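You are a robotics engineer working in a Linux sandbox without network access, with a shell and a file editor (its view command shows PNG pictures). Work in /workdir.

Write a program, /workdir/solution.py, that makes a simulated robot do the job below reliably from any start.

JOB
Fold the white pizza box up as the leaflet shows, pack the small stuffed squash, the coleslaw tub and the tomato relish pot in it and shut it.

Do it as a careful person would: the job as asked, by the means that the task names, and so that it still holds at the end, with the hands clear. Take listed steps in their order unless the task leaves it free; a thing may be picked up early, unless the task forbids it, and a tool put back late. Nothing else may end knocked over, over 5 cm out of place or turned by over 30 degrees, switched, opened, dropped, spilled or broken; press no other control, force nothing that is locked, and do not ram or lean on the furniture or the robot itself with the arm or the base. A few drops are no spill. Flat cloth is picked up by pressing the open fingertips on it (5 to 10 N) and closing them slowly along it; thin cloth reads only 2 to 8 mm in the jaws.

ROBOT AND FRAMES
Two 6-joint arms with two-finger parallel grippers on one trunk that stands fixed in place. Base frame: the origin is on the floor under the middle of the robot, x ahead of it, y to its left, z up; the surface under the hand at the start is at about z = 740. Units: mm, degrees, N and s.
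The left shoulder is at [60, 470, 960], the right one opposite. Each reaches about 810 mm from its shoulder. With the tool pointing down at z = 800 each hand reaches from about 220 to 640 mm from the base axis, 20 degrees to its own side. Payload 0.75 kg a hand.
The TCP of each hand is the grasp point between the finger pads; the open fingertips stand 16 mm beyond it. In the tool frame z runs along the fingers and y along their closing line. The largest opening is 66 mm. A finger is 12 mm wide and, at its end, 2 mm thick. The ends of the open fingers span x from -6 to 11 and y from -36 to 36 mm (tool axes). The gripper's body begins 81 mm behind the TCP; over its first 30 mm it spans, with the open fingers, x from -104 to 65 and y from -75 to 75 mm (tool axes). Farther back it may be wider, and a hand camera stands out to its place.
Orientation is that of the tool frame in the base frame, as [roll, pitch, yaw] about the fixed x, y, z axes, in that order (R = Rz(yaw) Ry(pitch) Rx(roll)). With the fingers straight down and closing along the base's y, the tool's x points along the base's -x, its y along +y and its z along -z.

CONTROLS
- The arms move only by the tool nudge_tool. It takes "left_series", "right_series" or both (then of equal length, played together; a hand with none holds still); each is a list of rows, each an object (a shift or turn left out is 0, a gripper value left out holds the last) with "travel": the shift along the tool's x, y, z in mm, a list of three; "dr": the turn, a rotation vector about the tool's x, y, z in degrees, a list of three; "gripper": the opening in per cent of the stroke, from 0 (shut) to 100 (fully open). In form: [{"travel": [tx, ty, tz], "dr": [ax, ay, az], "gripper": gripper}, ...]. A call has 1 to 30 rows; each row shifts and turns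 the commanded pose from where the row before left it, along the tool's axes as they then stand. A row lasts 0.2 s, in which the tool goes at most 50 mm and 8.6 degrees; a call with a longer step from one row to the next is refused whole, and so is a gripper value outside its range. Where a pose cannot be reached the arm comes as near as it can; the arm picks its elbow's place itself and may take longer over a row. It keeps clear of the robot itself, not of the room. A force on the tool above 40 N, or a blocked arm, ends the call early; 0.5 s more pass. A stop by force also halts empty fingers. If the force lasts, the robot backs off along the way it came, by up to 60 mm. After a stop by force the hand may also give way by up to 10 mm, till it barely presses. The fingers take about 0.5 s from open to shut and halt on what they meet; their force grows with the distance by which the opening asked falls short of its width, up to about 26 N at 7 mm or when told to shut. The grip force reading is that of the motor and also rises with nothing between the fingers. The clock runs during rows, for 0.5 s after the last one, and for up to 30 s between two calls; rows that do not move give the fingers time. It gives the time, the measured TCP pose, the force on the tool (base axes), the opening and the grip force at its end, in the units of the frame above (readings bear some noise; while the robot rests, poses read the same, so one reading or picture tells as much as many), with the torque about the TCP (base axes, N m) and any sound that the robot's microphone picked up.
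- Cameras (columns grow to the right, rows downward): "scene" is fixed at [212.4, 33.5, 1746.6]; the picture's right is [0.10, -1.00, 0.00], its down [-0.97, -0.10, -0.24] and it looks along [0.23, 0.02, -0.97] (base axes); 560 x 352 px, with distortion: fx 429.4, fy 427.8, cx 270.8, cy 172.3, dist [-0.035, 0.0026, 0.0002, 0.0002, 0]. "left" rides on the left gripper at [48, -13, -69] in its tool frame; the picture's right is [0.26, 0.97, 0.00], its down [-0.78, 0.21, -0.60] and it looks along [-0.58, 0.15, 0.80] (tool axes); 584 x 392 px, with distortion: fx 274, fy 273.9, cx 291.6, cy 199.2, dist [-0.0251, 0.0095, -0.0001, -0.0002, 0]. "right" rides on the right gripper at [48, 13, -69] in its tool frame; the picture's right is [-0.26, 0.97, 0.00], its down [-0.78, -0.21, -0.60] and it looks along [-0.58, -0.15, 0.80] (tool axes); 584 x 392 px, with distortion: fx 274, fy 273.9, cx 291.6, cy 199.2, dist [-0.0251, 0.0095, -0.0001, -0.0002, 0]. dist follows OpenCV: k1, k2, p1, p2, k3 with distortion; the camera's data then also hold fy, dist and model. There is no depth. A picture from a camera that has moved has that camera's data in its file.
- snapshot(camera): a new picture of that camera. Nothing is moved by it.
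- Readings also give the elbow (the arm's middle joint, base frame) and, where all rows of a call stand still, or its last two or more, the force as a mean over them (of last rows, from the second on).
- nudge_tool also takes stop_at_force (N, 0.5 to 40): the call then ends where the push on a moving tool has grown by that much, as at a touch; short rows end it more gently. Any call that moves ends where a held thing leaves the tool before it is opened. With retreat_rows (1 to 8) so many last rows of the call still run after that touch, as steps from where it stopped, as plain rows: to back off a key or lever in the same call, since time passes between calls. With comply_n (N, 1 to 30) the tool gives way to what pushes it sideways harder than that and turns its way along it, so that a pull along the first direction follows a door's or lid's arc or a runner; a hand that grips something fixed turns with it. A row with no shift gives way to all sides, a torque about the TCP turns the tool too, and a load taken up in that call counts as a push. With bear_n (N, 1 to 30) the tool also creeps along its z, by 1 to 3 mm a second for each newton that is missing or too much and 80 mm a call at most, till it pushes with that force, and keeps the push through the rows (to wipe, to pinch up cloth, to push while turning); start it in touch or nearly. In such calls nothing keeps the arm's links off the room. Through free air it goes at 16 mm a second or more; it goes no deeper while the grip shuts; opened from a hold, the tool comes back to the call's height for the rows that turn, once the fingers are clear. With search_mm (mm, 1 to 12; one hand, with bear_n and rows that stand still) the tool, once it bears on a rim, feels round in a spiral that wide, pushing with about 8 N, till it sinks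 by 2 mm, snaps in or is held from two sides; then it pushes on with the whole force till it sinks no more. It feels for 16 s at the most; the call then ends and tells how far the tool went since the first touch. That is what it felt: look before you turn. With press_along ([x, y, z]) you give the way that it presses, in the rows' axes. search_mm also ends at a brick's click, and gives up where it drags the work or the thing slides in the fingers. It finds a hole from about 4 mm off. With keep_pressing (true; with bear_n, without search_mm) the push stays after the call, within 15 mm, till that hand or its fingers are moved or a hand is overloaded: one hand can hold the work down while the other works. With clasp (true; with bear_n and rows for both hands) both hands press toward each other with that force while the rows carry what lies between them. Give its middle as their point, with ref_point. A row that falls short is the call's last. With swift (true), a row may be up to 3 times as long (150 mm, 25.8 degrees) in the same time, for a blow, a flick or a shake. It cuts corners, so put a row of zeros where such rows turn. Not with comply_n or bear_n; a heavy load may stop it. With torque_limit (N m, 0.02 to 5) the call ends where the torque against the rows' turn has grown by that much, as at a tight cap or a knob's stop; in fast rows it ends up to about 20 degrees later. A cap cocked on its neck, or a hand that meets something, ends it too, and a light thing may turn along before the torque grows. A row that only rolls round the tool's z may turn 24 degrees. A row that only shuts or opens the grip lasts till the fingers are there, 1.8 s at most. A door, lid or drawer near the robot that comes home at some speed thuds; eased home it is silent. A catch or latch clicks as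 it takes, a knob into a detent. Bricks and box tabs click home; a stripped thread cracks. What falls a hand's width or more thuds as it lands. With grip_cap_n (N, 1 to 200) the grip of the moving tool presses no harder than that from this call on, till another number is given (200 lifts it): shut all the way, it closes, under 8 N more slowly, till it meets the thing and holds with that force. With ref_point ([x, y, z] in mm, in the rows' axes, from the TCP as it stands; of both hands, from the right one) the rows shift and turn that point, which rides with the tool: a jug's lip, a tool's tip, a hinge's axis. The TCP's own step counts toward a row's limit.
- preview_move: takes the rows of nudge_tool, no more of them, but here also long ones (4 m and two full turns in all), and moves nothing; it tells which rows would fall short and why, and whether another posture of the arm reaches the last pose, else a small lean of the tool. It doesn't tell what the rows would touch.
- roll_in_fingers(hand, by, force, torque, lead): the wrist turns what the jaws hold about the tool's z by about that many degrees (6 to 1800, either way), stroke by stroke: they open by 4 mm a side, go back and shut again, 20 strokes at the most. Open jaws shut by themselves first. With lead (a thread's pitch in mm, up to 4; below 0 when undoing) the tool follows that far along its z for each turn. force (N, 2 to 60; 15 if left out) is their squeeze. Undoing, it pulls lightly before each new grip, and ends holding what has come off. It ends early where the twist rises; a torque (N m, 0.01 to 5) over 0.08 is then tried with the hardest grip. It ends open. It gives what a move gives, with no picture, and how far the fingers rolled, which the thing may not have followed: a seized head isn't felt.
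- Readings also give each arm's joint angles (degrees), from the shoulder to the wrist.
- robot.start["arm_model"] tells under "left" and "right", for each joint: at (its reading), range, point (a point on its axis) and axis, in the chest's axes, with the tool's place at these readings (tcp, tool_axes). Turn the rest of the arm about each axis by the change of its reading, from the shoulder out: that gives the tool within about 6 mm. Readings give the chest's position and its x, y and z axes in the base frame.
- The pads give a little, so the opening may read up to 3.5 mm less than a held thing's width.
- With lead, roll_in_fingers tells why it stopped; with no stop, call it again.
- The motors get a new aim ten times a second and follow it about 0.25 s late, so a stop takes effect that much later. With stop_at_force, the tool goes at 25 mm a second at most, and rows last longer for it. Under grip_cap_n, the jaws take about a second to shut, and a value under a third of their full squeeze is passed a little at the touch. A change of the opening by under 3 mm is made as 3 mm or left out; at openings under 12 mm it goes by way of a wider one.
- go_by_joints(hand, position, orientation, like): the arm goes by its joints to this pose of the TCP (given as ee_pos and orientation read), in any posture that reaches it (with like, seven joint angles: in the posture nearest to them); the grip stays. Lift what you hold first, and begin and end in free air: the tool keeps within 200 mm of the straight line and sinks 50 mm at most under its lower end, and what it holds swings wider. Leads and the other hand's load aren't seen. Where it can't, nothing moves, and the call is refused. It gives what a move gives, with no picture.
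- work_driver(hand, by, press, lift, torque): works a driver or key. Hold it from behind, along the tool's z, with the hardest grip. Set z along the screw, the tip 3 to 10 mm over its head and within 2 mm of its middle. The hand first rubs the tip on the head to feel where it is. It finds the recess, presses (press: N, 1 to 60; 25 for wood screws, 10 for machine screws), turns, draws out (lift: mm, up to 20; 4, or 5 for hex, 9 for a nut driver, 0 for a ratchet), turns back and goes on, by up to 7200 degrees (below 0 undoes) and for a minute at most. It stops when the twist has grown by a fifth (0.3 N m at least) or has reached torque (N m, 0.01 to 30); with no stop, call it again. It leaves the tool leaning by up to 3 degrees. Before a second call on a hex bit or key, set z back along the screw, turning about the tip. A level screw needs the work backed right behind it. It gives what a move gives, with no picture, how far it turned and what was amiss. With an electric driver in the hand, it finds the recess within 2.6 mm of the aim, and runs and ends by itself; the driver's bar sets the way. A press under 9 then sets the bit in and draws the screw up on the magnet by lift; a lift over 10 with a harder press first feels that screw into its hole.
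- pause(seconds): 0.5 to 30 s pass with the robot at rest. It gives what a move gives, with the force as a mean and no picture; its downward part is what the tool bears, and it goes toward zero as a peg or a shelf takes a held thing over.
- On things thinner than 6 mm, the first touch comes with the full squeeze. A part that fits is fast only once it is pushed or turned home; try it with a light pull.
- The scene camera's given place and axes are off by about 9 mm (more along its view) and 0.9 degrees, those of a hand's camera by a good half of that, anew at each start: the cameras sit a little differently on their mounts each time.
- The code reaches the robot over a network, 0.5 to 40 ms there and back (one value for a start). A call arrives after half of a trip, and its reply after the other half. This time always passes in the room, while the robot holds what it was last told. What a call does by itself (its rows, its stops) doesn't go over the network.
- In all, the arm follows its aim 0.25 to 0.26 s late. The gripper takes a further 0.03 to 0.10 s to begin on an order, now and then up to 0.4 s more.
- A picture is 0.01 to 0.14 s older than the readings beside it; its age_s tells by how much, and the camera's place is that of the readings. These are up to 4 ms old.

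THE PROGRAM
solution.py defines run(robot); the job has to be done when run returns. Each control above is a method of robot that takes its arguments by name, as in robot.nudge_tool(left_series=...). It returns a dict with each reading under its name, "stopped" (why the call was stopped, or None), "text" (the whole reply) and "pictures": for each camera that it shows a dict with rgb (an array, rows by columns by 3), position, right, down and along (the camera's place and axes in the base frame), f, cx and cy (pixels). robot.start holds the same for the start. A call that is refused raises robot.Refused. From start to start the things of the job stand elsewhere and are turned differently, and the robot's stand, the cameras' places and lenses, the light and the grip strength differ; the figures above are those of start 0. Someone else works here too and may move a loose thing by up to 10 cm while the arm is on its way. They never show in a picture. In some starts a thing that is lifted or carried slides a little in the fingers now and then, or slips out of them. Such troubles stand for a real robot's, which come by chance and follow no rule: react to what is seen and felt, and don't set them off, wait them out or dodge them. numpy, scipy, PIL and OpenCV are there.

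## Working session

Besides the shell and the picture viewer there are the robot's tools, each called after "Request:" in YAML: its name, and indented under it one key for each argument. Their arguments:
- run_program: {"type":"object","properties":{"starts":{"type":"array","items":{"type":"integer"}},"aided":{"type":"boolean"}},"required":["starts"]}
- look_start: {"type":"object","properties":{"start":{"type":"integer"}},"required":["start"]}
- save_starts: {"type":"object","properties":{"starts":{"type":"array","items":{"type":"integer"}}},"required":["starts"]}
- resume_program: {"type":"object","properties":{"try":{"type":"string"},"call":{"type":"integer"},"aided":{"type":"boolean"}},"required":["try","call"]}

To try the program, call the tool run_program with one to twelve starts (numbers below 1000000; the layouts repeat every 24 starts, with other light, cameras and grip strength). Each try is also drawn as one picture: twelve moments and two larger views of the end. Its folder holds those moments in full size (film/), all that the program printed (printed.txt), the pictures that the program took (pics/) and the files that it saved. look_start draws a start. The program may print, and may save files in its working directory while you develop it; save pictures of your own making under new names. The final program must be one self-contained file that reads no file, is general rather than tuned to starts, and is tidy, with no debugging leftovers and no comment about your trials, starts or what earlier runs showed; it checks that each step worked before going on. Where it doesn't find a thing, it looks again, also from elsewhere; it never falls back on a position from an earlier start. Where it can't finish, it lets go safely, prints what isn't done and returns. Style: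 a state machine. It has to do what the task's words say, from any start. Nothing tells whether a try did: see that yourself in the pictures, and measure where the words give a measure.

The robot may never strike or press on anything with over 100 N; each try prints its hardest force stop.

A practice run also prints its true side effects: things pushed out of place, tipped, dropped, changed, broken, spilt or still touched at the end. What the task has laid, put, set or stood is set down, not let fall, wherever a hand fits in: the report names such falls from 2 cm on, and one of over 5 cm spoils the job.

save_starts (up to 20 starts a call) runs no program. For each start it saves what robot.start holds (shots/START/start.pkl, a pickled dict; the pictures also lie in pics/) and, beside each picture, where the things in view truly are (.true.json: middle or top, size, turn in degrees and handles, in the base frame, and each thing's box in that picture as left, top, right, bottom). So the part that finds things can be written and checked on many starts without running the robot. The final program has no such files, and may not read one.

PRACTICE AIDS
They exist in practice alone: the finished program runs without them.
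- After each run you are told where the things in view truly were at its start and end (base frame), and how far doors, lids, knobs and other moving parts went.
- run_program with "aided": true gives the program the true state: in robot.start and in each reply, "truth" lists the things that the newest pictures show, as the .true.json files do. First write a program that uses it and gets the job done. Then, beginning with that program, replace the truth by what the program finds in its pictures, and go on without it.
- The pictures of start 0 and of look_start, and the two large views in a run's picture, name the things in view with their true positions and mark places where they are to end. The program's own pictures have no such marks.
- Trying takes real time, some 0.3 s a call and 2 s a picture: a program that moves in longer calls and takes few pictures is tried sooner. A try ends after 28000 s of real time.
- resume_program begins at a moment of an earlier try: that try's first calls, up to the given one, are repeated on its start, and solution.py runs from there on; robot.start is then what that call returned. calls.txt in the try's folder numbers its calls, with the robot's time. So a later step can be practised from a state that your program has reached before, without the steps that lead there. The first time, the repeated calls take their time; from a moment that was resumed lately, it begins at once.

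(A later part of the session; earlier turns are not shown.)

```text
truly, at the start (base frame, mm): white pizza box middle [392.0, -203.0, 741.0], turned 169.0 degrees; small stuffed squash middle [360.0, 106.0, 768.0], turned 83.0 degrees; white pizza box inside top [391.0, -204.0, 743.0], turned 169.0 degrees; coleslaw tub middle [479.0, 91.0, 769.0], turned 83.0 degrees; tomato relish pot middle [555.0, 81.0, 765.0], turned 83.0 degrees; white pizza box right side middle [268.0, -179.0, 741.0], turned to 0.0 degrees (shut 90.0, open 0.0); white pizza box right front ear middle [289.0, -69.0, 741.0], turned to -0.0 degrees (shut 90.0, open 0.0); white pizza box front wall middle [413.0, -93.0, 741.0], turned to -0.0 degrees (shut 90.0, open 0.0); cherry cheese board middle [434.0, 96.0, 745.0], turned 83.0 degrees; white pizza box wall top middle [418.0, -66.0, 741.0], turned to -0.0 degrees (shut 90.0, open 0.0); white pizza box inner wall middle [423.0, -39.0, 741.0], turned to -0.0 degrees (shut 90.0, open 0.0); white pizza box right back ear middle [247.0, -288.0, 741.0], turned to 0.0 degrees (shut 90.0, open 0.0); white pizza box back wall middle [371.0, -312.0, 741.0], turned to -0.0 degrees (shut 90.0, open 0.0); white pizza box left side middle [516.0, -226.0, 741.0], turned to 0.0 degrees (shut 90.0, open 0.0); white pizza box left front ear middle [537.0, -116.0, 741.0], turned to -0.0 degrees (shut 90.0, open 0.0); white pizza box left back ear middle [494.0, -335.0, 741.0], turned to 0.0 degrees (shut 90.0, open 0.0)
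truly, at the end (base frame, mm): white pizza box middle [377.0, -136.0, 741.0], turned 118.0 degrees; small stuffed squash middle [345.0, -101.0, 761.0], turned 118.0 degrees; white pizza box inside top [375.0, -136.0, 743.0], turned 118.0 degrees; coleslaw tub middle [413.0, -161.0, 762.0], turned 93.0 degrees; tomato relish pot middle [356.0, -192.0, 758.0], turned 29.0 degrees; white pizza box left back ear middle [342.0, -238.0, 766.0], turned to 99.6 degrees (shut 90.0, open 0.0); white pizza box left lid wing middle [421.0, -223.0, 771.0], turned to 87.7 degrees (shut 90.0, open 0.0); white pizza box left side middle [424.0, -226.0, 766.0], turned to 89.2 degrees (shut 90.0, open 0.0); white pizza box back wall middle [300.0, -176.0, 766.0], turned to 90.4 degrees (shut 90.0, open 0.0); pizza box leaflet middle [682.0, -355.0, 873.0], turned -101.0 degrees
truly, parts that move: white pizza box right side turns from 90 (shut) to 0 (open) degrees: 0 at the start, 0 to 145.5 on the way, 89.6 at the end; white pizza box right front ear turns from 90 (shut) to 0 (open) degrees: -0 at the start, -21.3 to 124.8 on the way, 89.6 at the end; white pizza box front wall turns from 90 (shut) to 0 (open) degrees: -0 at the start, -0.2 to 90.8 on the way, 89.4 at the end; white pizza box wall top turns from 90 (shut) to 0 (open) degrees: -0 at the start, -0 to 136.1 on the way, 84.6 at the end; white pizza box inner wall turns from 90 (shut) to 0 (open) degrees: -0 at the start, -2.5 to 103.1 on the way, 94.6 at the end; white pizza box right back ear turns from 90 (shut) to 0 (open) degrees: 0 at the start, -21.6 to 172 on the way, 97.9 at the end; white pizza box back wall turns from 90 (shut) to 0 (open) degrees: -0 at the start, -0.5 to 90.8 on the way, 90.4 at the end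; white pizza box left side turns from 90 (shut) to 0 (open) degrees: 0 at the start, 0 to 146.8 on the way, 89.2 at the end
bend flaps: the card did not come up
The box is folded, packed and shut.

start 63: the program ran to its end; ended at 1061 s after 641 calls; force stops 0; side effects: none; picture: runs/100_start63/film.png
truly, at the start (base frame, mm): white pizza box middle [427.0, -47.0, 741.0], turned -160.0 degrees; small stuffed squash middle [555.0, 247.0, 768.0], turned -105.0 degrees; white pizza box inside top [427.0, -48.0, 743.0], turned -160.0 degrees; coleslaw tub middle [439.0, 277.0, 769.0], turned -105.0 degrees; tomato relish pot middle [365.0, 297.0, 765.0], turned -105.0 degrees; white pizza box inner wall middle [369.0, 110.0, 741.0], turned to -0.0 degrees (shut 90.0, open 0.0); cherry cheese board middle [483.0, 266.0, 745.0], turned -105.0 degrees; white pizza box wall top middle [378.0, 84.0, 741.0], turned to -0.0 degrees (shut 90.0, open 0.0); white pizza box front wall middle [388.0, 58.0, 741.0], turned to -0.0 degrees (shut 90.0, open 0.0); white pizza box left front ear middle [506.0, 103.0, 741.0], turned to -0.0 degrees (shut 90.0, open 0.0); white pizza box right side middle [308.0, -90.0, 741.0], turned to 0.0 degrees (shut 90.0, open 0.0); white pizza box right front ear middle [269.0, 15.0, 741.0], turned to -0.0 degrees (shut 90.0, open 0.0); white pizza box right back ear middle [347.0, -194.0, 741.0], turned to 0.0 degrees (shut 90.0, open 0.0); white pizza box back wall middle [465.0, -151.0, 741.0], turned to -0.0 degrees (shut 90.0, open 0.0); white pizza box left side middle [545.0, -3.0, 741.0], turned to 0.0 degrees (shut 90.0, open 0.0); white pizza box right lid wing middle [394.0, -294.0, 741.0], turned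 to 0.0 degrees (shut 90.0, open 0.0)
truly, at the end (base frame, mm): white pizza box middle [430.0, -137.0, 741.0], turned 116.0 degrees; small stuffed squash middle [399.0, -101.0, 761.0], turned 118.0 degrees; white pizza box inside top [428.0, -138.0, 743.0], turned 116.0 degrees; coleslaw tub middle [469.0, -162.0, 762.0], turned -156.0 degrees; tomato relish pot middle [411.0, -193.0, 758.0], turned -48.0 degrees; checked napkin middle [603.0, -655.0, 760.0], its own corners [[695.0, -612.0, 741.0], [656.0, -704.0, 741.0], [617.0, -771.0, 756.0], [504.0, -533.0, 741.0]], 30% lying open; white pizza box left back ear middle [392.0, -239.0, 766.0], turned to 100.8 degrees (shut 90.0, open 0.0); cherry cheese board middle [483.0, 266.0, 745.0], turned -105.0 degrees; white pizza box left side middle [474.0, -229.0, 766.0], turned to 90.3 degrees (shut 90.0, open 0.0); white pizza box back wall middle [352.0, -176.0, 766.0], turned to 89.9 degrees (shut 90.0, open 0.0)
truly, parts that move: white pizza box inner wall turns from 90 (shut) to 0 (open) degrees: -0 at the start, -2.5 to 102.7 on the way, 95.8 at the end; white pizza box wall top turns from 90 (shut) to 0 (open) degrees: -0 at the start, -0.1 to 138.4 on the way, 83.3 at the end; white pizza box front wall turns from 90 (shut) to 0 (open) degrees: -0 at the start, -0.2 to 90.5 on the way, 89.5 at the end; white pizza box left front ear turns from 90 (shut) to 0 (open) degrees: -0 at the start, -20.5 to 120.1 on the way, 89.6 at the end; white pizza box right side turns from 90 (shut) to 0 (open) degrees: 0 at the start, 0 to 146 on the way, 91.2 at the end; white pizza box right front ear turns from 90 (shut) to 0 (open) degrees: -0 at the start, -22.8 to 126.7 on the way, 89.6 at the end; white pizza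 box right back ear turns from 90 (shut) to 0 (open) degrees: 0 at the start, -23.1 to 172 on the way, 98.3 at the end; white pizza box back wall turns from 90 (shut) to 0 (open) degrees: -0 at the start, -0.3 to 90.8 on the way, 89.9 at the end
The box is folded, packed and shut.

start 66: the program ran to its end; ended at 1103 s after 655 calls; force stops 0; side effects: none; picture: runs/100_start66/film.png
truly, at the start (base frame, mm): white pizza box middle [511.0, -321.0, 741.0], turned -171.0 degrees; small stuffed squash middle [597.0, 101.0, 768.0], turned -54.0 degrees; white pizza box inside top [511.0, -322.0, 743.0], turned -171.0 degrees; coleslaw tub middle [501.0, 30.0, 769.0], turned -54.0 degrees; tomato relish pot middle [439.0, -15.0, 765.0], turned -54.0 degrees; white pizza box right front ear middle [369.0, -229.0, 741.0], turned to -0.0 degrees (shut 90.0, open 0.0); white pizza box right side middle [386.0, -340.0, 741.0], turned to 0.0 degrees (shut 90.0, open 0.0); white pizza box front wall middle [494.0, -211.0, 741.0], turned to -0.0 degrees (shut 90.0, open 0.0); white pizza box wall top middle [490.0, -183.0, 741.0], turned to -0.0 degrees (shut 90.0, open 0.0); white pizza box right back ear middle [403.0, -449.0, 741.0], turned to 0.0 degrees (shut 90.0, open 0.0); white pizza box inner wall middle [486.0, -156.0, 741.0], turned to -0.0 degrees (shut 90.0, open 0.0); cherry cheese board middle [537.0, 57.0, 745.0], turned -54.0 degrees; white pizza box back wall middle [528.0, -431.0, 741.0], turned to -0.0 degrees (shut 90.0, open 0.0); white pizza box left front ear middle [619.0, -191.0, 741.0], turned to -0.0 degrees (shut 90.0, open 0.0); white pizza box left side middle [636.0, -302.0, 741.0], turned to 0.0 degrees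 (shut 90.0, open 0.0); white pizza box right lid wing middle [429.0, -556.0, 741.0], turned to 0.0 degrees (shut 90.0, open 0.0)
truly, at the end (base frame, mm): white pizza box middle [413.0, -221.0, 741.0], turned 119.0 degrees; small stuffed squash middle [382.0, -183.0, 761.0], turned 119.0 degrees; white pizza box inside top [411.0, -222.0, 743.0], turned 119.0 degrees; coleslaw tub middle [454.0, -244.0, 762.0], turned 106.0 degrees; tomato relish pot middle [392.0, -271.0, 758.0], turned 167.0 degrees; white pizza box left back ear middle [381.0, -324.0, 766.0], turned to 99.5 degrees (shut 90.0, open 0.0); white pizza box left lid wing middle [459.0, -307.0, 768.0], turned to 87.9 degrees (shut 90.0, open 0.0); white pizza box left side middle [462.0, -309.0, 766.0], turned to 89.9 degrees (shut 90.0, open 0.0); white pizza box back wall middle [337.0, -263.0, 766.0], turned to 90.7 degrees (shut 90.0, open 0.0); white pizza box lid middle [409.0, -223.0, 787.0], turned to 92.0 degrees (shut 90.0, open 0.0); white pizza box right back ear middle [307.0, -196.0, 765.0], turned to 97.4 degrees (shut 90.0, open 0.0); white pizza box wall top middle [485.0, -180.0, 790.0], turned to 91.3 degrees (shut 90.0, open 0.0)
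truly, parts that move: white pizza box right front ear turns from 90 (shut) to 0 (open) degrees: -0 at the start, -24.3 to 124.8 on the way, 89.6 at the end; white pizza box right side turns from 90 (shut) to 0 (open) degrees: 0 at the start, 0 to 146.6 on the way, 91 at the end; white pizza box front wall turns from 90 (shut) to 0 (open) degrees: -0 at the start, -0.2 to 90.7 on the way, 89.4 at the end; white pizza box wall top turns from 90 (shut) to 0 (open) degrees: -0 at the start, -0 to 132.8 on the way, 91.3 at the end; white pizza box right back ear turns from 90 (shut) to 0 (open) degrees: 0 at the start, -24.7 to 168.8 on the way, 97.4 at the end; white pizza box inner wall turns from 90 (shut) to 0 (open) degrees: -0 at the start, -2.2 to 104.6 on the way, 87.9 at the end; white pizza box back wall turns from 90 (shut) to 0 (open) degrees: -0 at the start, -1.3 to 90.8 on the way, 90.7 at the end; white pizza box left front ear turns from 90 (shut) to 0 (open) degrees: -0 at the start, -27.6 to 123.9 on the way, 89.6 at the end
The box is folded, packed and shut.
```

View /workdir/runs/100_start50/film.png

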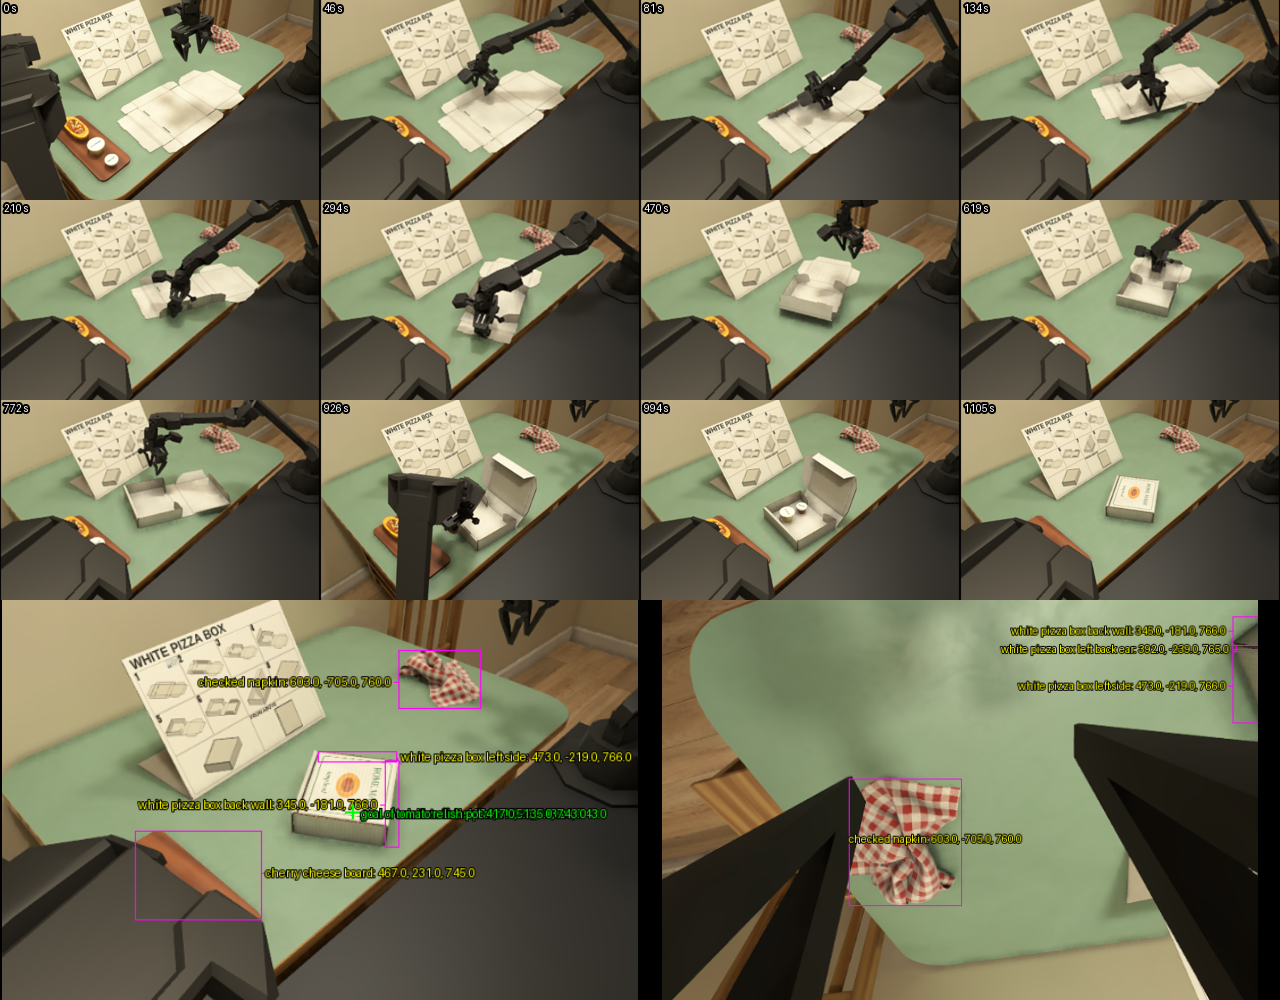

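```bash
cd /workdir; cp solution.py sol_100.py; ls runs/100_start50 runs/100_start50/film; tail -150 runs/100_start50/calls.txt | cut -c1-150 | head -5
```

```text
runs/100_start50:
calls.txt
film
film.png
pics
printed.txt
solution.py

runs/100_start50/film:
00_0s.png
01_46s.png
02_81s.png
03_134s.png
04_210s.png
05_294s.png
06_470s.png
07_619s.png
08_772s.png
09_926s.png
10_994s.png
11_1105s.png
529 841.5 s nudge_tool
530 842.7 s nudge_tool
531 846.6 s nudge_tool
532 848.1 s nudge_tool
533 850.9 s nudge_tool
```

```bash
cd /workdir; cat src/i_pack.py
```

```text
# ---------------------------------------------------------------- packing

class Food(NamedTuple):
    name: str
    width: float
    length: float
    height: float
    spot: tuple  # its place in the box
    likely: float  # the least score of a sighting

    @property
    def oblong(self):
        return self.length > self.width

    def packed(self):
        """The food in its place, in the box's frame."""
        return Item(self, vec(*self.spot, CARD), 90)


FOODS = [Food("relish pot", 42, 42, 30, (42, -42), .73), Food("coleslaw tub", 56, 56, 38, (42, 24), .73),
         Food("squash", 55, 123, 37, (-44, -7), .62)]


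class Item(NamedTuple):
    """A food where it stands: the middle of its foot, and the heading of its length."""
    food: Food
    foot: np.ndarray
    heading: float = 0
    score: float = 0

    def body(self):
        """Points round its top."""
        rim = Spotter.ROUND * vec(self.food.length, self.food.width, 0) / 2
        return self.foot + Z * self.food.height + rim @ about(2, self.heading).T

    def seated(self, level):
        return self._replace(foot=vec(*self.foot[:2], level))


class Spotter:
    """Finds a food by its rim: a pale lid on something darker, or yellow flesh on something less yellow."""

    ROUND = np.column_stack([cosd(np.arange(0, 360, 9)), sind(np.arange(0, 360, 9)), np.zeros(40)])
    # By how much a side faces the camera, how far below the top its silhouette runs.
    RIM, BELLY = ((-.1, .2), (0, 6)), ((.05, .4), (7.5, 17))
    POWER = .16

    def __init__(self, view, food):
        self.view, self.food = view, food
        red, green, blue = cv2.split(view.colour)
        pale = (blue > .78 * red) & (view.green < .9) & (blue > 40)
        yellow = (np.minimum(green, .8 * red) - blue) / (red + green + blue + 15)
        self.filling = ((blue < .55 * red) & (view.green < 0) if food.oblong else pale).astype("f4")
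        self.tone = np.clip(yellow / .06, 0, 5) if food.oblong else (
            np.log((blue + 15) / np.sqrt(red + 15)) / .18 - .6 * np.clip(view.green, 0, 2))

    def outline(self, feet, headings, every=1):
        """Points of the silhouette and their outward normals; on the camera's side it runs below the rim."""
        half, spins, power = vec(self.food.length, self.food.width, 2) / 2, about(2, -headings), self.POWER * self.food.oblong
        signs, sizes = np.sign(self.ROUND[::every]), np.abs(self.ROUND[::every])
        points, normals = (signs * sizes ** (1 - power) * half) @ spins, unit(signs * sizes ** (1 + power) / half) @ spins
        points = feet[:, None] + points + Z * self.food.height
        sight = self.view.eye - points
        facing = (normals * sight).sum(-1, keepdims=True) / np.maximum(sight[..., 2:], 1)
        return points - Z * np.interp(facing, *(self.BELLY if self.food.oblong else self.RIM)), normals

    def scores(self, feet, headings, slack, every=1):
        view = self.view
        points, normals = self.outline(feet, headings, every)
        slack = max(slack, 1.3 * norm(feet[0] - view.eye) / view.focal[0])
        inner, outer = (view.pixels(points + normals * step) for step in (-slack, slack))
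        step = np.tanh(view.sample(self.tone, inner) - view.sample(self.tone, outer))
        seen = 1 - view.sample(view.covered, inner)
        middle = points.mean(1, keepdims=True)
        filled = view.sample(self.filling, view.pixels(middle + .72 * (points - middle)))
        if not self.food.oblong:
            below = points[..., 2] < feet[:, 2:] + self.food.height - 4
            step = step - .8 * below * view.sample(self.filling, outer)
        return ((step - .6 * (1 - filled)) * seen + .15 * (1 - seen)).mean(1)

    def best(self, middle, reach, shunned=(), box=None):
        """The likeliest place within some reach of a point, away from the shunned ones and not behind the box."""
        view, food = self.view, self.food
        feet = middle + 4 * np.array([(x, y, 0) for x in range(-reach // 4, reach // 4 + 1) for y in range(-reach // 4, reach // 4 + 1)])
        for point in shunned:
            feet = feet[norm((feet - point)[:, :2]) > 25]
        tops = view.pixels(feet[:, None] + Z * food.height + self.ROUND[::7] * food.width / 4)
        feet = feet[view.sample(self.filling, tops).mean(1) > .7]
        if box and len(feet):
            sights = feet + Z * food.height - view.eye
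            feet = feet[SHEET.shades(box.frames(), view.eye, unit(sights))[0] > norm(sights)]
        if not len(feet):
            return Item(food, NOWHERE)
        headings = np.arange(0, 180, 10 if food.oblong else 180)
        scores = np.array([self.scores(feet, np.full(len(feet), heading), 4, 2) for heading in headings])
        items = []
        for _ in range(3):
            heading, foot = np.unravel_index(scores.argmax(), scores.shape)
            items.append(self.refine(feet[foot], headings[heading]))
            scores[:, norm(feet - feet[foot]) < 20] = -1
        return max(items, key=lambda item: item.score)

    def refine(self, foot, heading):
        """Climb to the best fit; from near by, the size also tells how far off it is."""
        sight = unit(foot + Z * self.food.height - self.view.eye)
        free = [X, Y, 2 * sight * (norm(foot - self.view.eye) < 350)]
        moves = np.array(list(itertools.product(*[(0, -1, 1)] * 3, (0, -1, 1) if self.food.oblong else (0,))))
        for pitch in (3, 3, 2, 2, 1.5, 1.5, 1, 1, 1, .5, .5):
            feet, headings = foot + pitch * moves[:, :3] @ free, heading + pitch * moves[:, 3]
            scores = self.scores(feet, headings, max(pitch, 1.2))
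            best = np.argmax(scores - .01 * np.maximum(np.abs(feet[:, 2] - TABLE - BOARD / 2) - BOARD, 0))
            foot, heading = feet[best], headings[best]
        return Item(self.food, foot, heading, self.scores(feet, headings, 2.5)[best])


class Grip(NamedTuple):
    """How a hand stands to hold a food: the camera's heading, the lean toward it, and the lean to the side."""
    side: int
    heading: float
    tilt: float
    roll: float = 0

    def way(self, item, back=0, up=0):
        axes = turn(vec(cosd(self.heading), sind(self.heading), 0) * self.roll) @ lean(self.heading, self.tilt)
        tcp = item.foot + Z * (item.food.height - 7 + up) - back * axes[:, 2]
        return Way(tcp + axes @ fingertip(0, 0), axes)

    def lookout(self, item):
        way = self.way(item, 42 + .27 * item.food.length)
        return way.shifted(way.axes[:, 0] * .24 * item.food.length)

    def awkwardness(self):
        return .35 * self.tilt + .6 * abs(self.roll)


class Pick(Step):
    """Take a food from above."""
    CARRY, SQUEEZE = 62, 5.5

    def __init__(self, item, pick):
        self.item, self.pick, self.side = item, pick, pick.side

    @classmethod
    def grips(cls, work, item):
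        """For each hand and lean, the best way to take a food where it stands, and the room it leaves."""
        others = np.vstack([work.box.centre + outline_of(work.box, 2) @ work.box.axes.T,
                            *(other.body() for other in work.items.values() if other.food != item.food)])
        rolls = (0, 9, -9, 18, -18) if item.food.oblong else (0,)
        for (side, hand), tilt, roll in itertools.product(work.hands.items(), (0, 14, 21, 27, 38), rolls):
            bearing = atand(*(item.foot - SHOULDER[side])[1::-1])
            headings = item.heading + vec(0, 180) if item.food.oblong else bearing + vec(0, 20, -20, 45, -45, 75, -75)
            rooms = []
            for grip in (Grip(side, heading, tilt, roll) for heading in headings):
                ways = [grip.lookout(item), grip.way(item), grip.way(item, up=cls.CARRY)]
                room = min(work.room.leeway(hand, ways, Places(NOWHERE[None], vec(0)), low=False)[0], AMPLE - grip.awkwardness())
                if room > 5 and gap(ways[1], others) > 5:
                    rooms.append((grip, room))
            if rooms:
                yield max(rooms, key=lambda pair: pair[1])

    def aim(self, work, hand):
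        """Look at the food from just above, and correct the grip."""
        food = self.item.food
        work.travel(hand, self.pick.lookout(self.item), self.CARRY + 30 if hand is work.left else work.ceiling())
        seen = work.spot(hand, self.item)
        if not seen:
            work.doubt(self.item)
            raise Setback(f"the {food.name} is not where it was")
        spin = (seen.heading - self.item.heading + 90) % 180 - 90 if food.oblong else 0
        if norm((seen.foot - self.item.foot)[:2]) > 20 or abs(spin) > 10:
            raise Setback(f"the {food.name} is not quite where it was")
        self.item, self.pick = seen, self.pick._replace(heading=self.pick.heading + spin)

    def take(self, work, hand):
        """Close on the food gently."""
        food, grasp = self.item.food, self.pick.way(self.item)
        work.home_in(hand, [self.pick.way(self.item, 36)])
        work.glide(hand, [grasp], step=12)
        work.move(hand, [grasp._replace(grip=0)] * 9, grip_cap_n=self.SQUEEZE + 1.5 * (not food.oblong))
        if abs(hand.opening - food.width + 2) > 6:
            raise Setback(f"the {food.name} is not between the fingers")

    def carry(self, work, hand, ways, **options):
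        width = hand.opening
        if not work.move(hand, [way._replace(width=width, grip=0) for way in ways], free=True, **options) or hand.opening < width - 6:
            work.lose(self.item.food)
            raise Setback(f"the {self.item.food.name} did not stay in the fingers")

    def set_down(self, work, hand, way):
        """Lower the food to where the hand stands at this waypoint, and let go of it."""
        self.carry(work, hand, [way.shifted(Z * up) for up in (7, 1)], step=5)
        work.move(hand, [way.shifted(Z)] * 3)


class Fetch(Pick):
    """Move a food that no hand can pack from where it stands to where the packed ones stood."""

    @classmethod
    def option(cls, work, item):
        astray = work.packed and norm((np.mean(list(work.packed.values()), 0) - item.foot)[:2]) > 40
        grips = list(cls.grips(work, item)) if astray else []
        return grips and cls(item, max(grips, key=lambda pair: pair[1] - .5 * abs(pair[0].roll))[0])

    def carry_out(self, work):
        hand = work.hands[self.side]
        self.aim(work, hand)
        self.take(work, hand)
        shift = (np.mean(list(work.packed.values()), 0) - self.item.foot) * [1, 1, 0]
        if self.item.food.oblong:
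            along = about(2, self.item.heading) @ X
            shift = along * np.clip(shift @ along, -135, 135)
        moved = self.item._replace(foot=self.item.foot + shift)
        self.carry(work, hand, [self.pick.way(item, up=16) for item in (self.item, moved)], step=15)
        self.set_down(work, hand, self.pick.way(moved))
        work.items[moved.food] = moved
        work.glide(hand, [self.pick.way(moved, *off) for off in ((0, 30), (30, self.CARRY))], step=20)


class Pack(Pick):
    """Carry a food level just over the walls and set it down in its place."""

    def __init__(self, item, pick, heading, room):
        super().__init__(item, pick)
        self.place, self.room = pick._replace(heading=heading), room
        self.keys = {pick.side: [self.place.way(item.food.packed(), up=up) for up in (self.CARRY, 0)]}

    @classmethod
    def options(cls, work, item):
        obstacles = np.vstack([outline_of(work.box, 1), *(food.packed().body() for food in work.packed)])
        options = []
        for pick, room in cls.grips(work, item):
            for heading in (90, -90) if item.food.oblong else range(-170, 181, 20):
                place = pick._replace(heading=heading)
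                if min(gap(place.way(item.food.packed(), *off), obstacles) for off in ((0, 0), (0, 30), (30, cls.CARRY))) > 6:
                    options.append(cls(item, pick, heading, room))
        return options

    def spin(self, yaw):
        return wrap(self.place.heading + yaw - self.pick.heading)

    def margin(self, work, places):
        start, end = self.pick.way(self.item, up=self.CARRY), self.keys[self.side][0]
        shares = vec(0, .33, .67, 1)
        tcps = start.tcp() + shares[:, None] * (places.at([end.tcp()]) - start.tcp())
        axes = about(2, shares * self.spin(places.yaws)[:, None]) @ start.axes
        return np.minimum(np.minimum(super().margin(work, places), work.hands[self.side].spare(tcps, axes)), self.room)

    def over(self, box, share):
        """A waypoint on the way from where the food stood to its place."""
        start, end = self.item.seated(TABLE + CARD), box.at(*self.item.food.packed().foot)
        return self.pick._replace(heading=self.pick.heading + share * self.spin(box.yaw)).way(
            start._replace(foot=start.foot + share * (end - start.foot)), up=self.CARRY)

    def carry_out(self, work):
        hand, food, aimed = work.hands[self.side], self.item.food, work.box
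        self.aim(work, hand)
        self.take(work, hand)
        self.carry(work, hand, [self.over(aimed, share) for share in (0, .2, .4)], step=20)
        if work.moved_meanwhile() and self.margin(work, Places.of(work.box))[0] < 0:
            self.carry(work, hand, [self.over(aimed, .2), self.over(aimed, 0), self.pick.way(self.item, up=14)], step=15)
            self.set_down(work, hand, self.pick.way(self.item))
            raise Setback("the box was not where it had been")
        there = self.place.way(food.packed()).placed(work.box)
        self.carry(work, hand, [*(self.over(work.box, share) for share in (.6, .8, 1)), there.shifted(Z * 14)], step=15)
        self.set_down(work, hand, there)
        work.packed[food] = work.items.pop(food).foot
        work.glide(hand, work.placed([self.place.way(food.packed(), *off) for off in ((0, 30), (30, self.CARRY))]), step=20)
```

```bash
cd /workdir; sed -n 575,650p runs/100_start50/calls.txt | awk '{printf "%s:%s:%s ", $1,$2,substr($4,1,4)}'; echo; ls runs/100_start50/pics | tail -40 | tr '\n' ' '; cat mont.py | head -20; python3 mont.py 4 0.5 $(for s in 48 49 50 52 53 55 58 59 60 62 63 66; do ls runs/100_start$s/film/11_*; done)
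```

```text
575:940.9:nudg 576:943.2:nudg 577:945.5:nudg 578:945.5:snap 579:948.8:nudg 580:950.2:nudg 581:951.5:nudg 582:953.2:nudg 583:957.3:nudg 584:957.4:snap 585:958.4:nudg 586:959.1:nudg 587:960.2:nudg 588:962.6:nudg 589:964.9:nudg 590:967.6:nudg 591:970.8:nudg 592:970.8:snap 593:974.2:nudg 594:974.2:snap 595:976.3:nudg 596:976.3:snap 597:979.0:nudg 598:979.0:snap 599:980.1:nudg 600:980.8:nudg 601:981.6:nudg 602:982.7:nudg 603:985.0:nudg 604:987.2:nudg 605:990.0:nudg 606:993.5:nudg 607:993.5:snap 608:997.0:nudg 609:997.0:snap 610:999.1:nudg 611:999.1:snap 612:1002.2:nudg 613:1002.2:snap 614:1003.2:nudg 615:1004.0:nudg 616:1005.1:nudg 617:1007.4:nudg 618:1010.2:nudg 619:1010.2:snap 620:1014.7:nudg 621:1016.0:nudg 622:1017.3:nudg 623:1019.1:nudg 624:1023.6:nudg 625:1023.6:snap 626:1030.2:nudg 627:1030.2:snap 628:1031.9:nudg 629:1032.7:nudg 630:1033.8:nudg 631:1036.5:nudg 632:1038.5:nudg 633:1038.5:snap 634:1042.0:nudg 635:1042.0:snap 636:1044.9:nudg 637:1045.0:snap 638:1049.8:nudg 639:1049.8:snap 640:1051.7:nudg 641:1052.4:nudg 642:1053.2:nudg 643:1054.9:nudg 644:1055.6:nudg 645:1057.4:nudg 646:1058.9:nudg 647:1059.8:nudg 648:1060.8:nudg 649:1061.7:nudg 650:1062.7:nudg 
631_scene.json 631_scene.png 637_left.json 637_left.png 645_scene.json 645_scene.png 647_left.json 647_left.png 649_left.json 649_left.png 651_left.json 651_left.png 660_scene.json 660_scene.png 662_left.json 662_left.png 664_left.json 664_left.png 666_left.json 666_left.png 672_scene.json 672_scene.png 678_scene.json 678_scene.png 680_right.json 680_right.png 686_right.json 686_right.png 688_right.json 688_right.png 690_right.json 690_right.png 692_left.json 692_left.png 720_right.json 720_right.png 722_right.json 722_right.png 731_right.json 731_right.png import sys,numpy as np,cv2,glob
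from PIL import Image
# usage: mont.py ncol scale files...
nc=int(sys.argv[1]); sc=float(sys.argv[2]); ims=[]
for f in sys.argv[3:]:
    im=np.array(Image.open(f).convert('RGB'))
    if 'left' in f.split('/')[-1] or 'right' in f.split('/')[-1]: im=im[::-1,::-1].copy()
    im=cv2.resize(im,None,fx=sc,fy=sc,interpolation=cv2.INTER_CUBIC if sc>1 else cv2.INTER_AREA)
    cv2.putText(im,f.split('/')[-1][:-4],(5,18),0,0.55,(255,0,0),2); ims.append(im)
H=max(i.shape[0] for i in ims); W=max(i.shape[1] for i in ims)
out=np.zeros((H*((len(ims)+nc-1)//nc),W*nc,3),np.uint8)
for k,im in enumerate(ims): out[k//nc*H:k//nc*H+im.shape[0],k%nc*W:k%nc*W+im.shape[1]]=im
Image.fromarray(out).save('/workdir/v/m.png')
```

View /workdir/v/m.png

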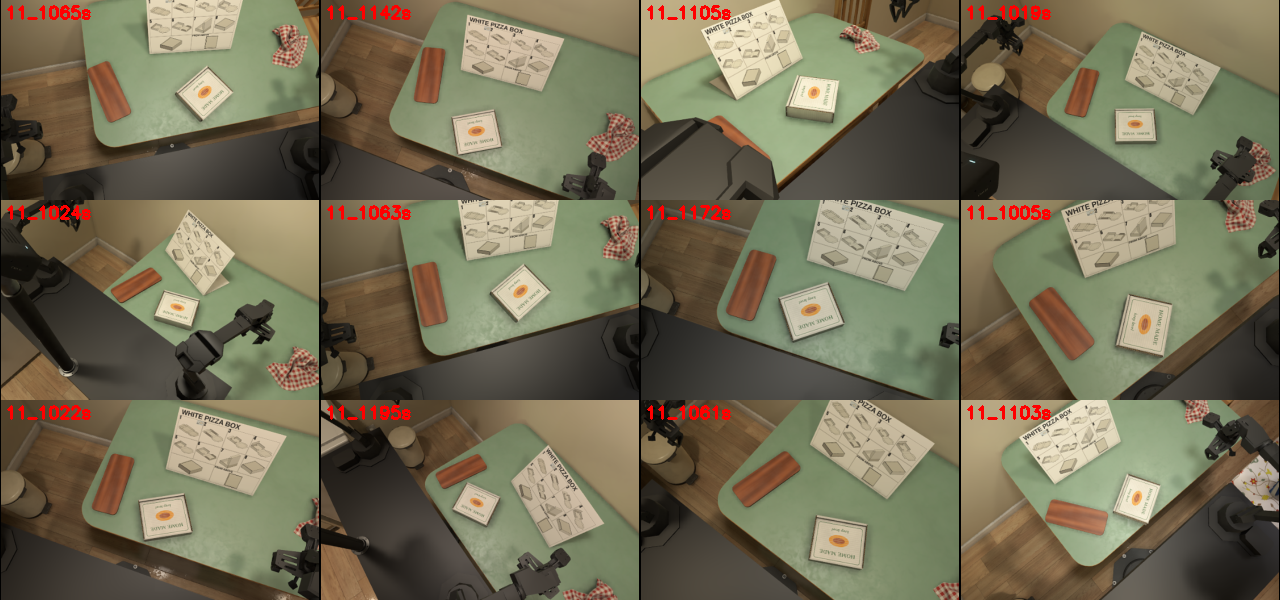

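```bash
cd /workdir; ls runs/100_start50/pics | grep png | tail -26 | tr '\n' ' '; P=runs/100_start50/pics; python3 mont.py 4 0.6 $P/637_left.png $P/645_scene.png $P/647_left.png $P/649_left.png $P/651_left.png $P/660_scene.png $P/662_left.png $P/664_left.png $P/666_left.png $P/672_scene.png $P/678_scene.png $P/680_right.png
```

```text
600_left.png 603_right.png 609_right.png 612_left.png 618_scene.png 624_left.png 631_scene.png 637_left.png 645_scene.png 647_left.png 649_left.png 651_left.png 660_scene.png 662_left.png 664_left.png 666_left.png 672_scene.png 678_scene.png 680_right.png 686_right.png 688_right.png 690_right.png 692_left.png 720_right.png 722_right.png 731_right.png 
```

View /workdir/v/m.png

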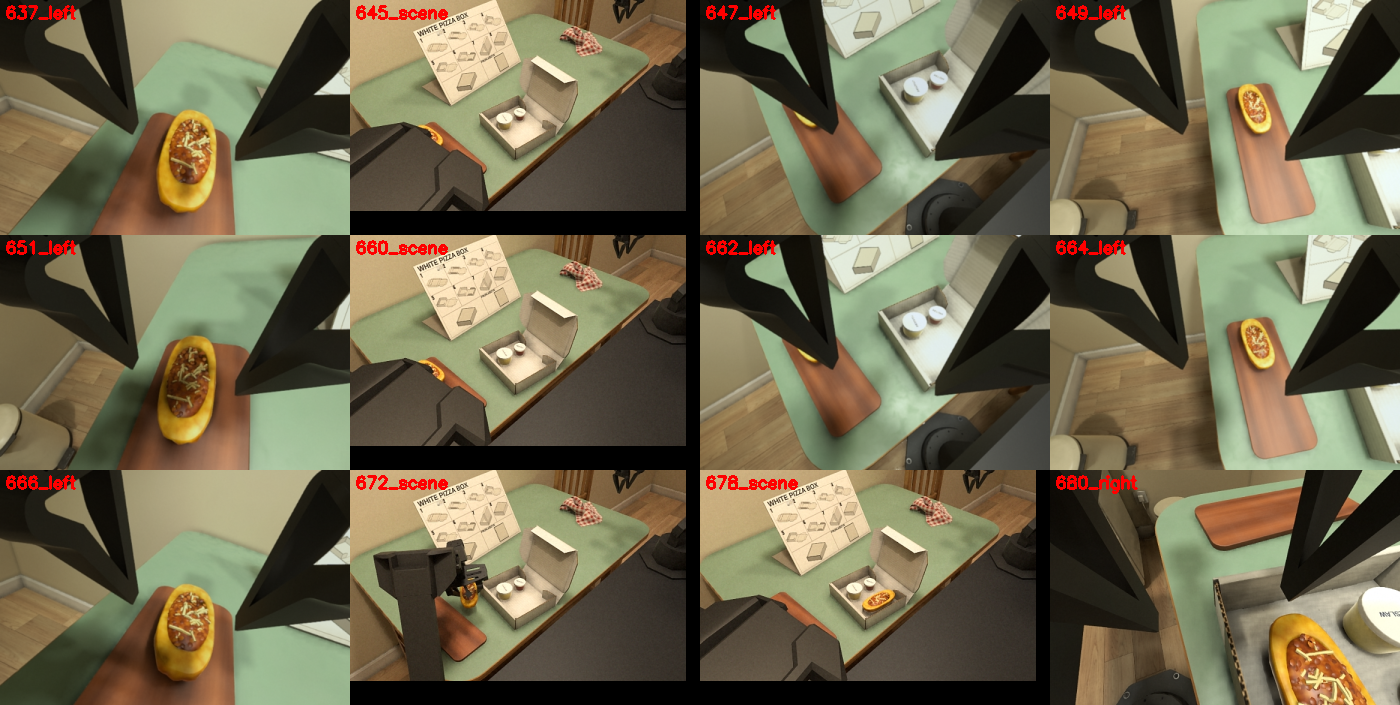

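```bash
cd /workdir; cat seg.sh; grep -n "^==\|STEP\|PRINT" runs/099_start27/out.txt | sed -n '/bend_flaps/,/raise_lid/p' | cut -c1-170 | head -24
```

```text
#!/bin/bash
# seg.sh RUN_startK from_call to_call
awk -v a=$2 -v b=$3 '/^== /{n=$4} /^   [0-9]+ /{n=$1} n>=a && n<=b' runs/$1/out.txt | sed 's/<carry_out//; s/carry_out/co/g' | cut -c1-${4:-230}
405:== bend_flaps call 364 t 574 cpu 27 angles ns=89 fs=93 nfe=89 ffe=89 nbe=95 fbe=98 fw=90 wt=81 iw=95
415: STEP Stroke {'crease': 'fwg', 'finger': -1, 'middle': array([97.3, -207.0, 2.8])} margin 33 at [449.2 -77.2] -3 cpu 1.6
432:== bend_flaps call 389 t 612 cpu 29 angles ns=90 fs=90 nfe=89 ffe=89 nbe=95 fbe=101 fw=90 wt=83 iw=95 fwg=10
433: STEP Stroke {'crease': 'fwg', 'finger': -1, 'middle': array([97.3, -207.0, 2.8])} margin 34 at [452.3 -77.0] -3 cpu 0.0
449:== bend_flaps call 405 t 634 cpu 30 angles ns=90 fs=90 nfe=89 ffe=89 nbe=95 fbe=102 fw=90 wt=83 iw=95 fwg=14
450: STEP Stroke {'crease': 'fwg', 'finger': -1, 'middle': array([97.3, -207.0, 2.8])} margin 34 at [454.0 -77.5] -2 cpu 0.0
467:PRINT bend flaps: the card did not come up
469:== bend_flaps call 423 t 660 cpu 31 angles ns=90 fs=90 nfe=89 ffe=89 nbe=95 fbe=102 fw=91 wt=84 iw=93 fwg=15
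470: STEP Stroke {'crease': 'fwg', 'finger': -1, 'middle': array([97.3, -232.0, 2.8])} margin 30 at [456.8 -76.9] -2 cpu 0.0
487:PRINT bend flaps: the card did not come up
489:== bend_flaps call 441 t 685 cpu 31 angles ns=90 fs=90 nfe=89 ffe=89 nbe=95 fbe=101 fw=90 wt=84 iw=93 fwg=13
490: STEP Stroke {'crease': 'fwg', 'finger': -1, 'middle': array([97.3, -257.0, 2.8])} margin 26 at [454.2 -76.8] -2 cpu 0.0
505:== bend_flaps call 455 t 706 cpu 32 angles ns=90 fs=90 nfe=89 ffe=89 nbe=95 fbe=100 fw=91 wt=84 iw=92 fwg=22
506: STEP Stroke {'crease': 'fwg', 'finger': -1, 'middle': array([97.3, -207.0, 2.8])} margin 35 at [450.8 -75.5] -3 cpu 0.0
521:== bend_flaps call 470 t 732 cpu 33 angles ns=90 fs=90 nfe=89 ffe=89 nbe=95 fbe=99 fw=89 wt=84 iw=91 fwg=49
522: STEP Stroke {'crease': 'nw', 'finger': 1, 'middle': array([-97.3, -207.0, 2.8])} margin 34 at [447.8 -75.3] -4 cpu 0.0
538:== bend_flaps call 485 t 750 cpu 33 angles ns=89 fs=90 nfe=89 ffe=89 nbe=95 fbe=99 fw=90 wt=83 iw=90 nw=19 fwg=49
539: STEP Stroke {'crease': 'nw', 'finger': 1, 'middle': array([-97.3, -207.0, 2.8])} margin 32 at [445.3 -76.3] -4 cpu 0.0
555:== bend_flaps call 501 t 777 cpu 34 angles ns=89 fs=89 nfe=89 ffe=89 nbe=95 fbe=99 fw=90 wt=83 iw=90 nw=49 fwg=50
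556: STEP Stroke {'crease': 'fl', 'finger': -1, 'middle': array([0.0, -298.7, 2.8])} margin 56 at [444.7 -77.0] -3 cpu 0.0
572:== bend_flaps call 516 t 795 cpu 34 angles ns=89 fs=89 nfe=89 ffe=89 nbe=95 fbe=99 fw=90 wt=83 iw=90 nw=49 fwg=50 fl=18
573: STEP Stroke {'crease': 'fl', 'finger': -1, 'middle': array([0.0, -298.7, 2.8])} margin 56 at [446.4 -76.6] -4 cpu 0.0
590:== bend_flaps call 532 t 816 cpu 35 angles ns=89 fs=89 nfe=89 ffe=89 nbe=95 fbe=99 fw=90 wt=83 iw=90 nw=49 fwg=50 fl=65
591: STEP Stroke {'crease': 'fl', 'finger': -1, 'middle': array([0.0, -298.7, 2.8])} margin 56 at [448.0 -77.0] -4 cpu 0.0
```

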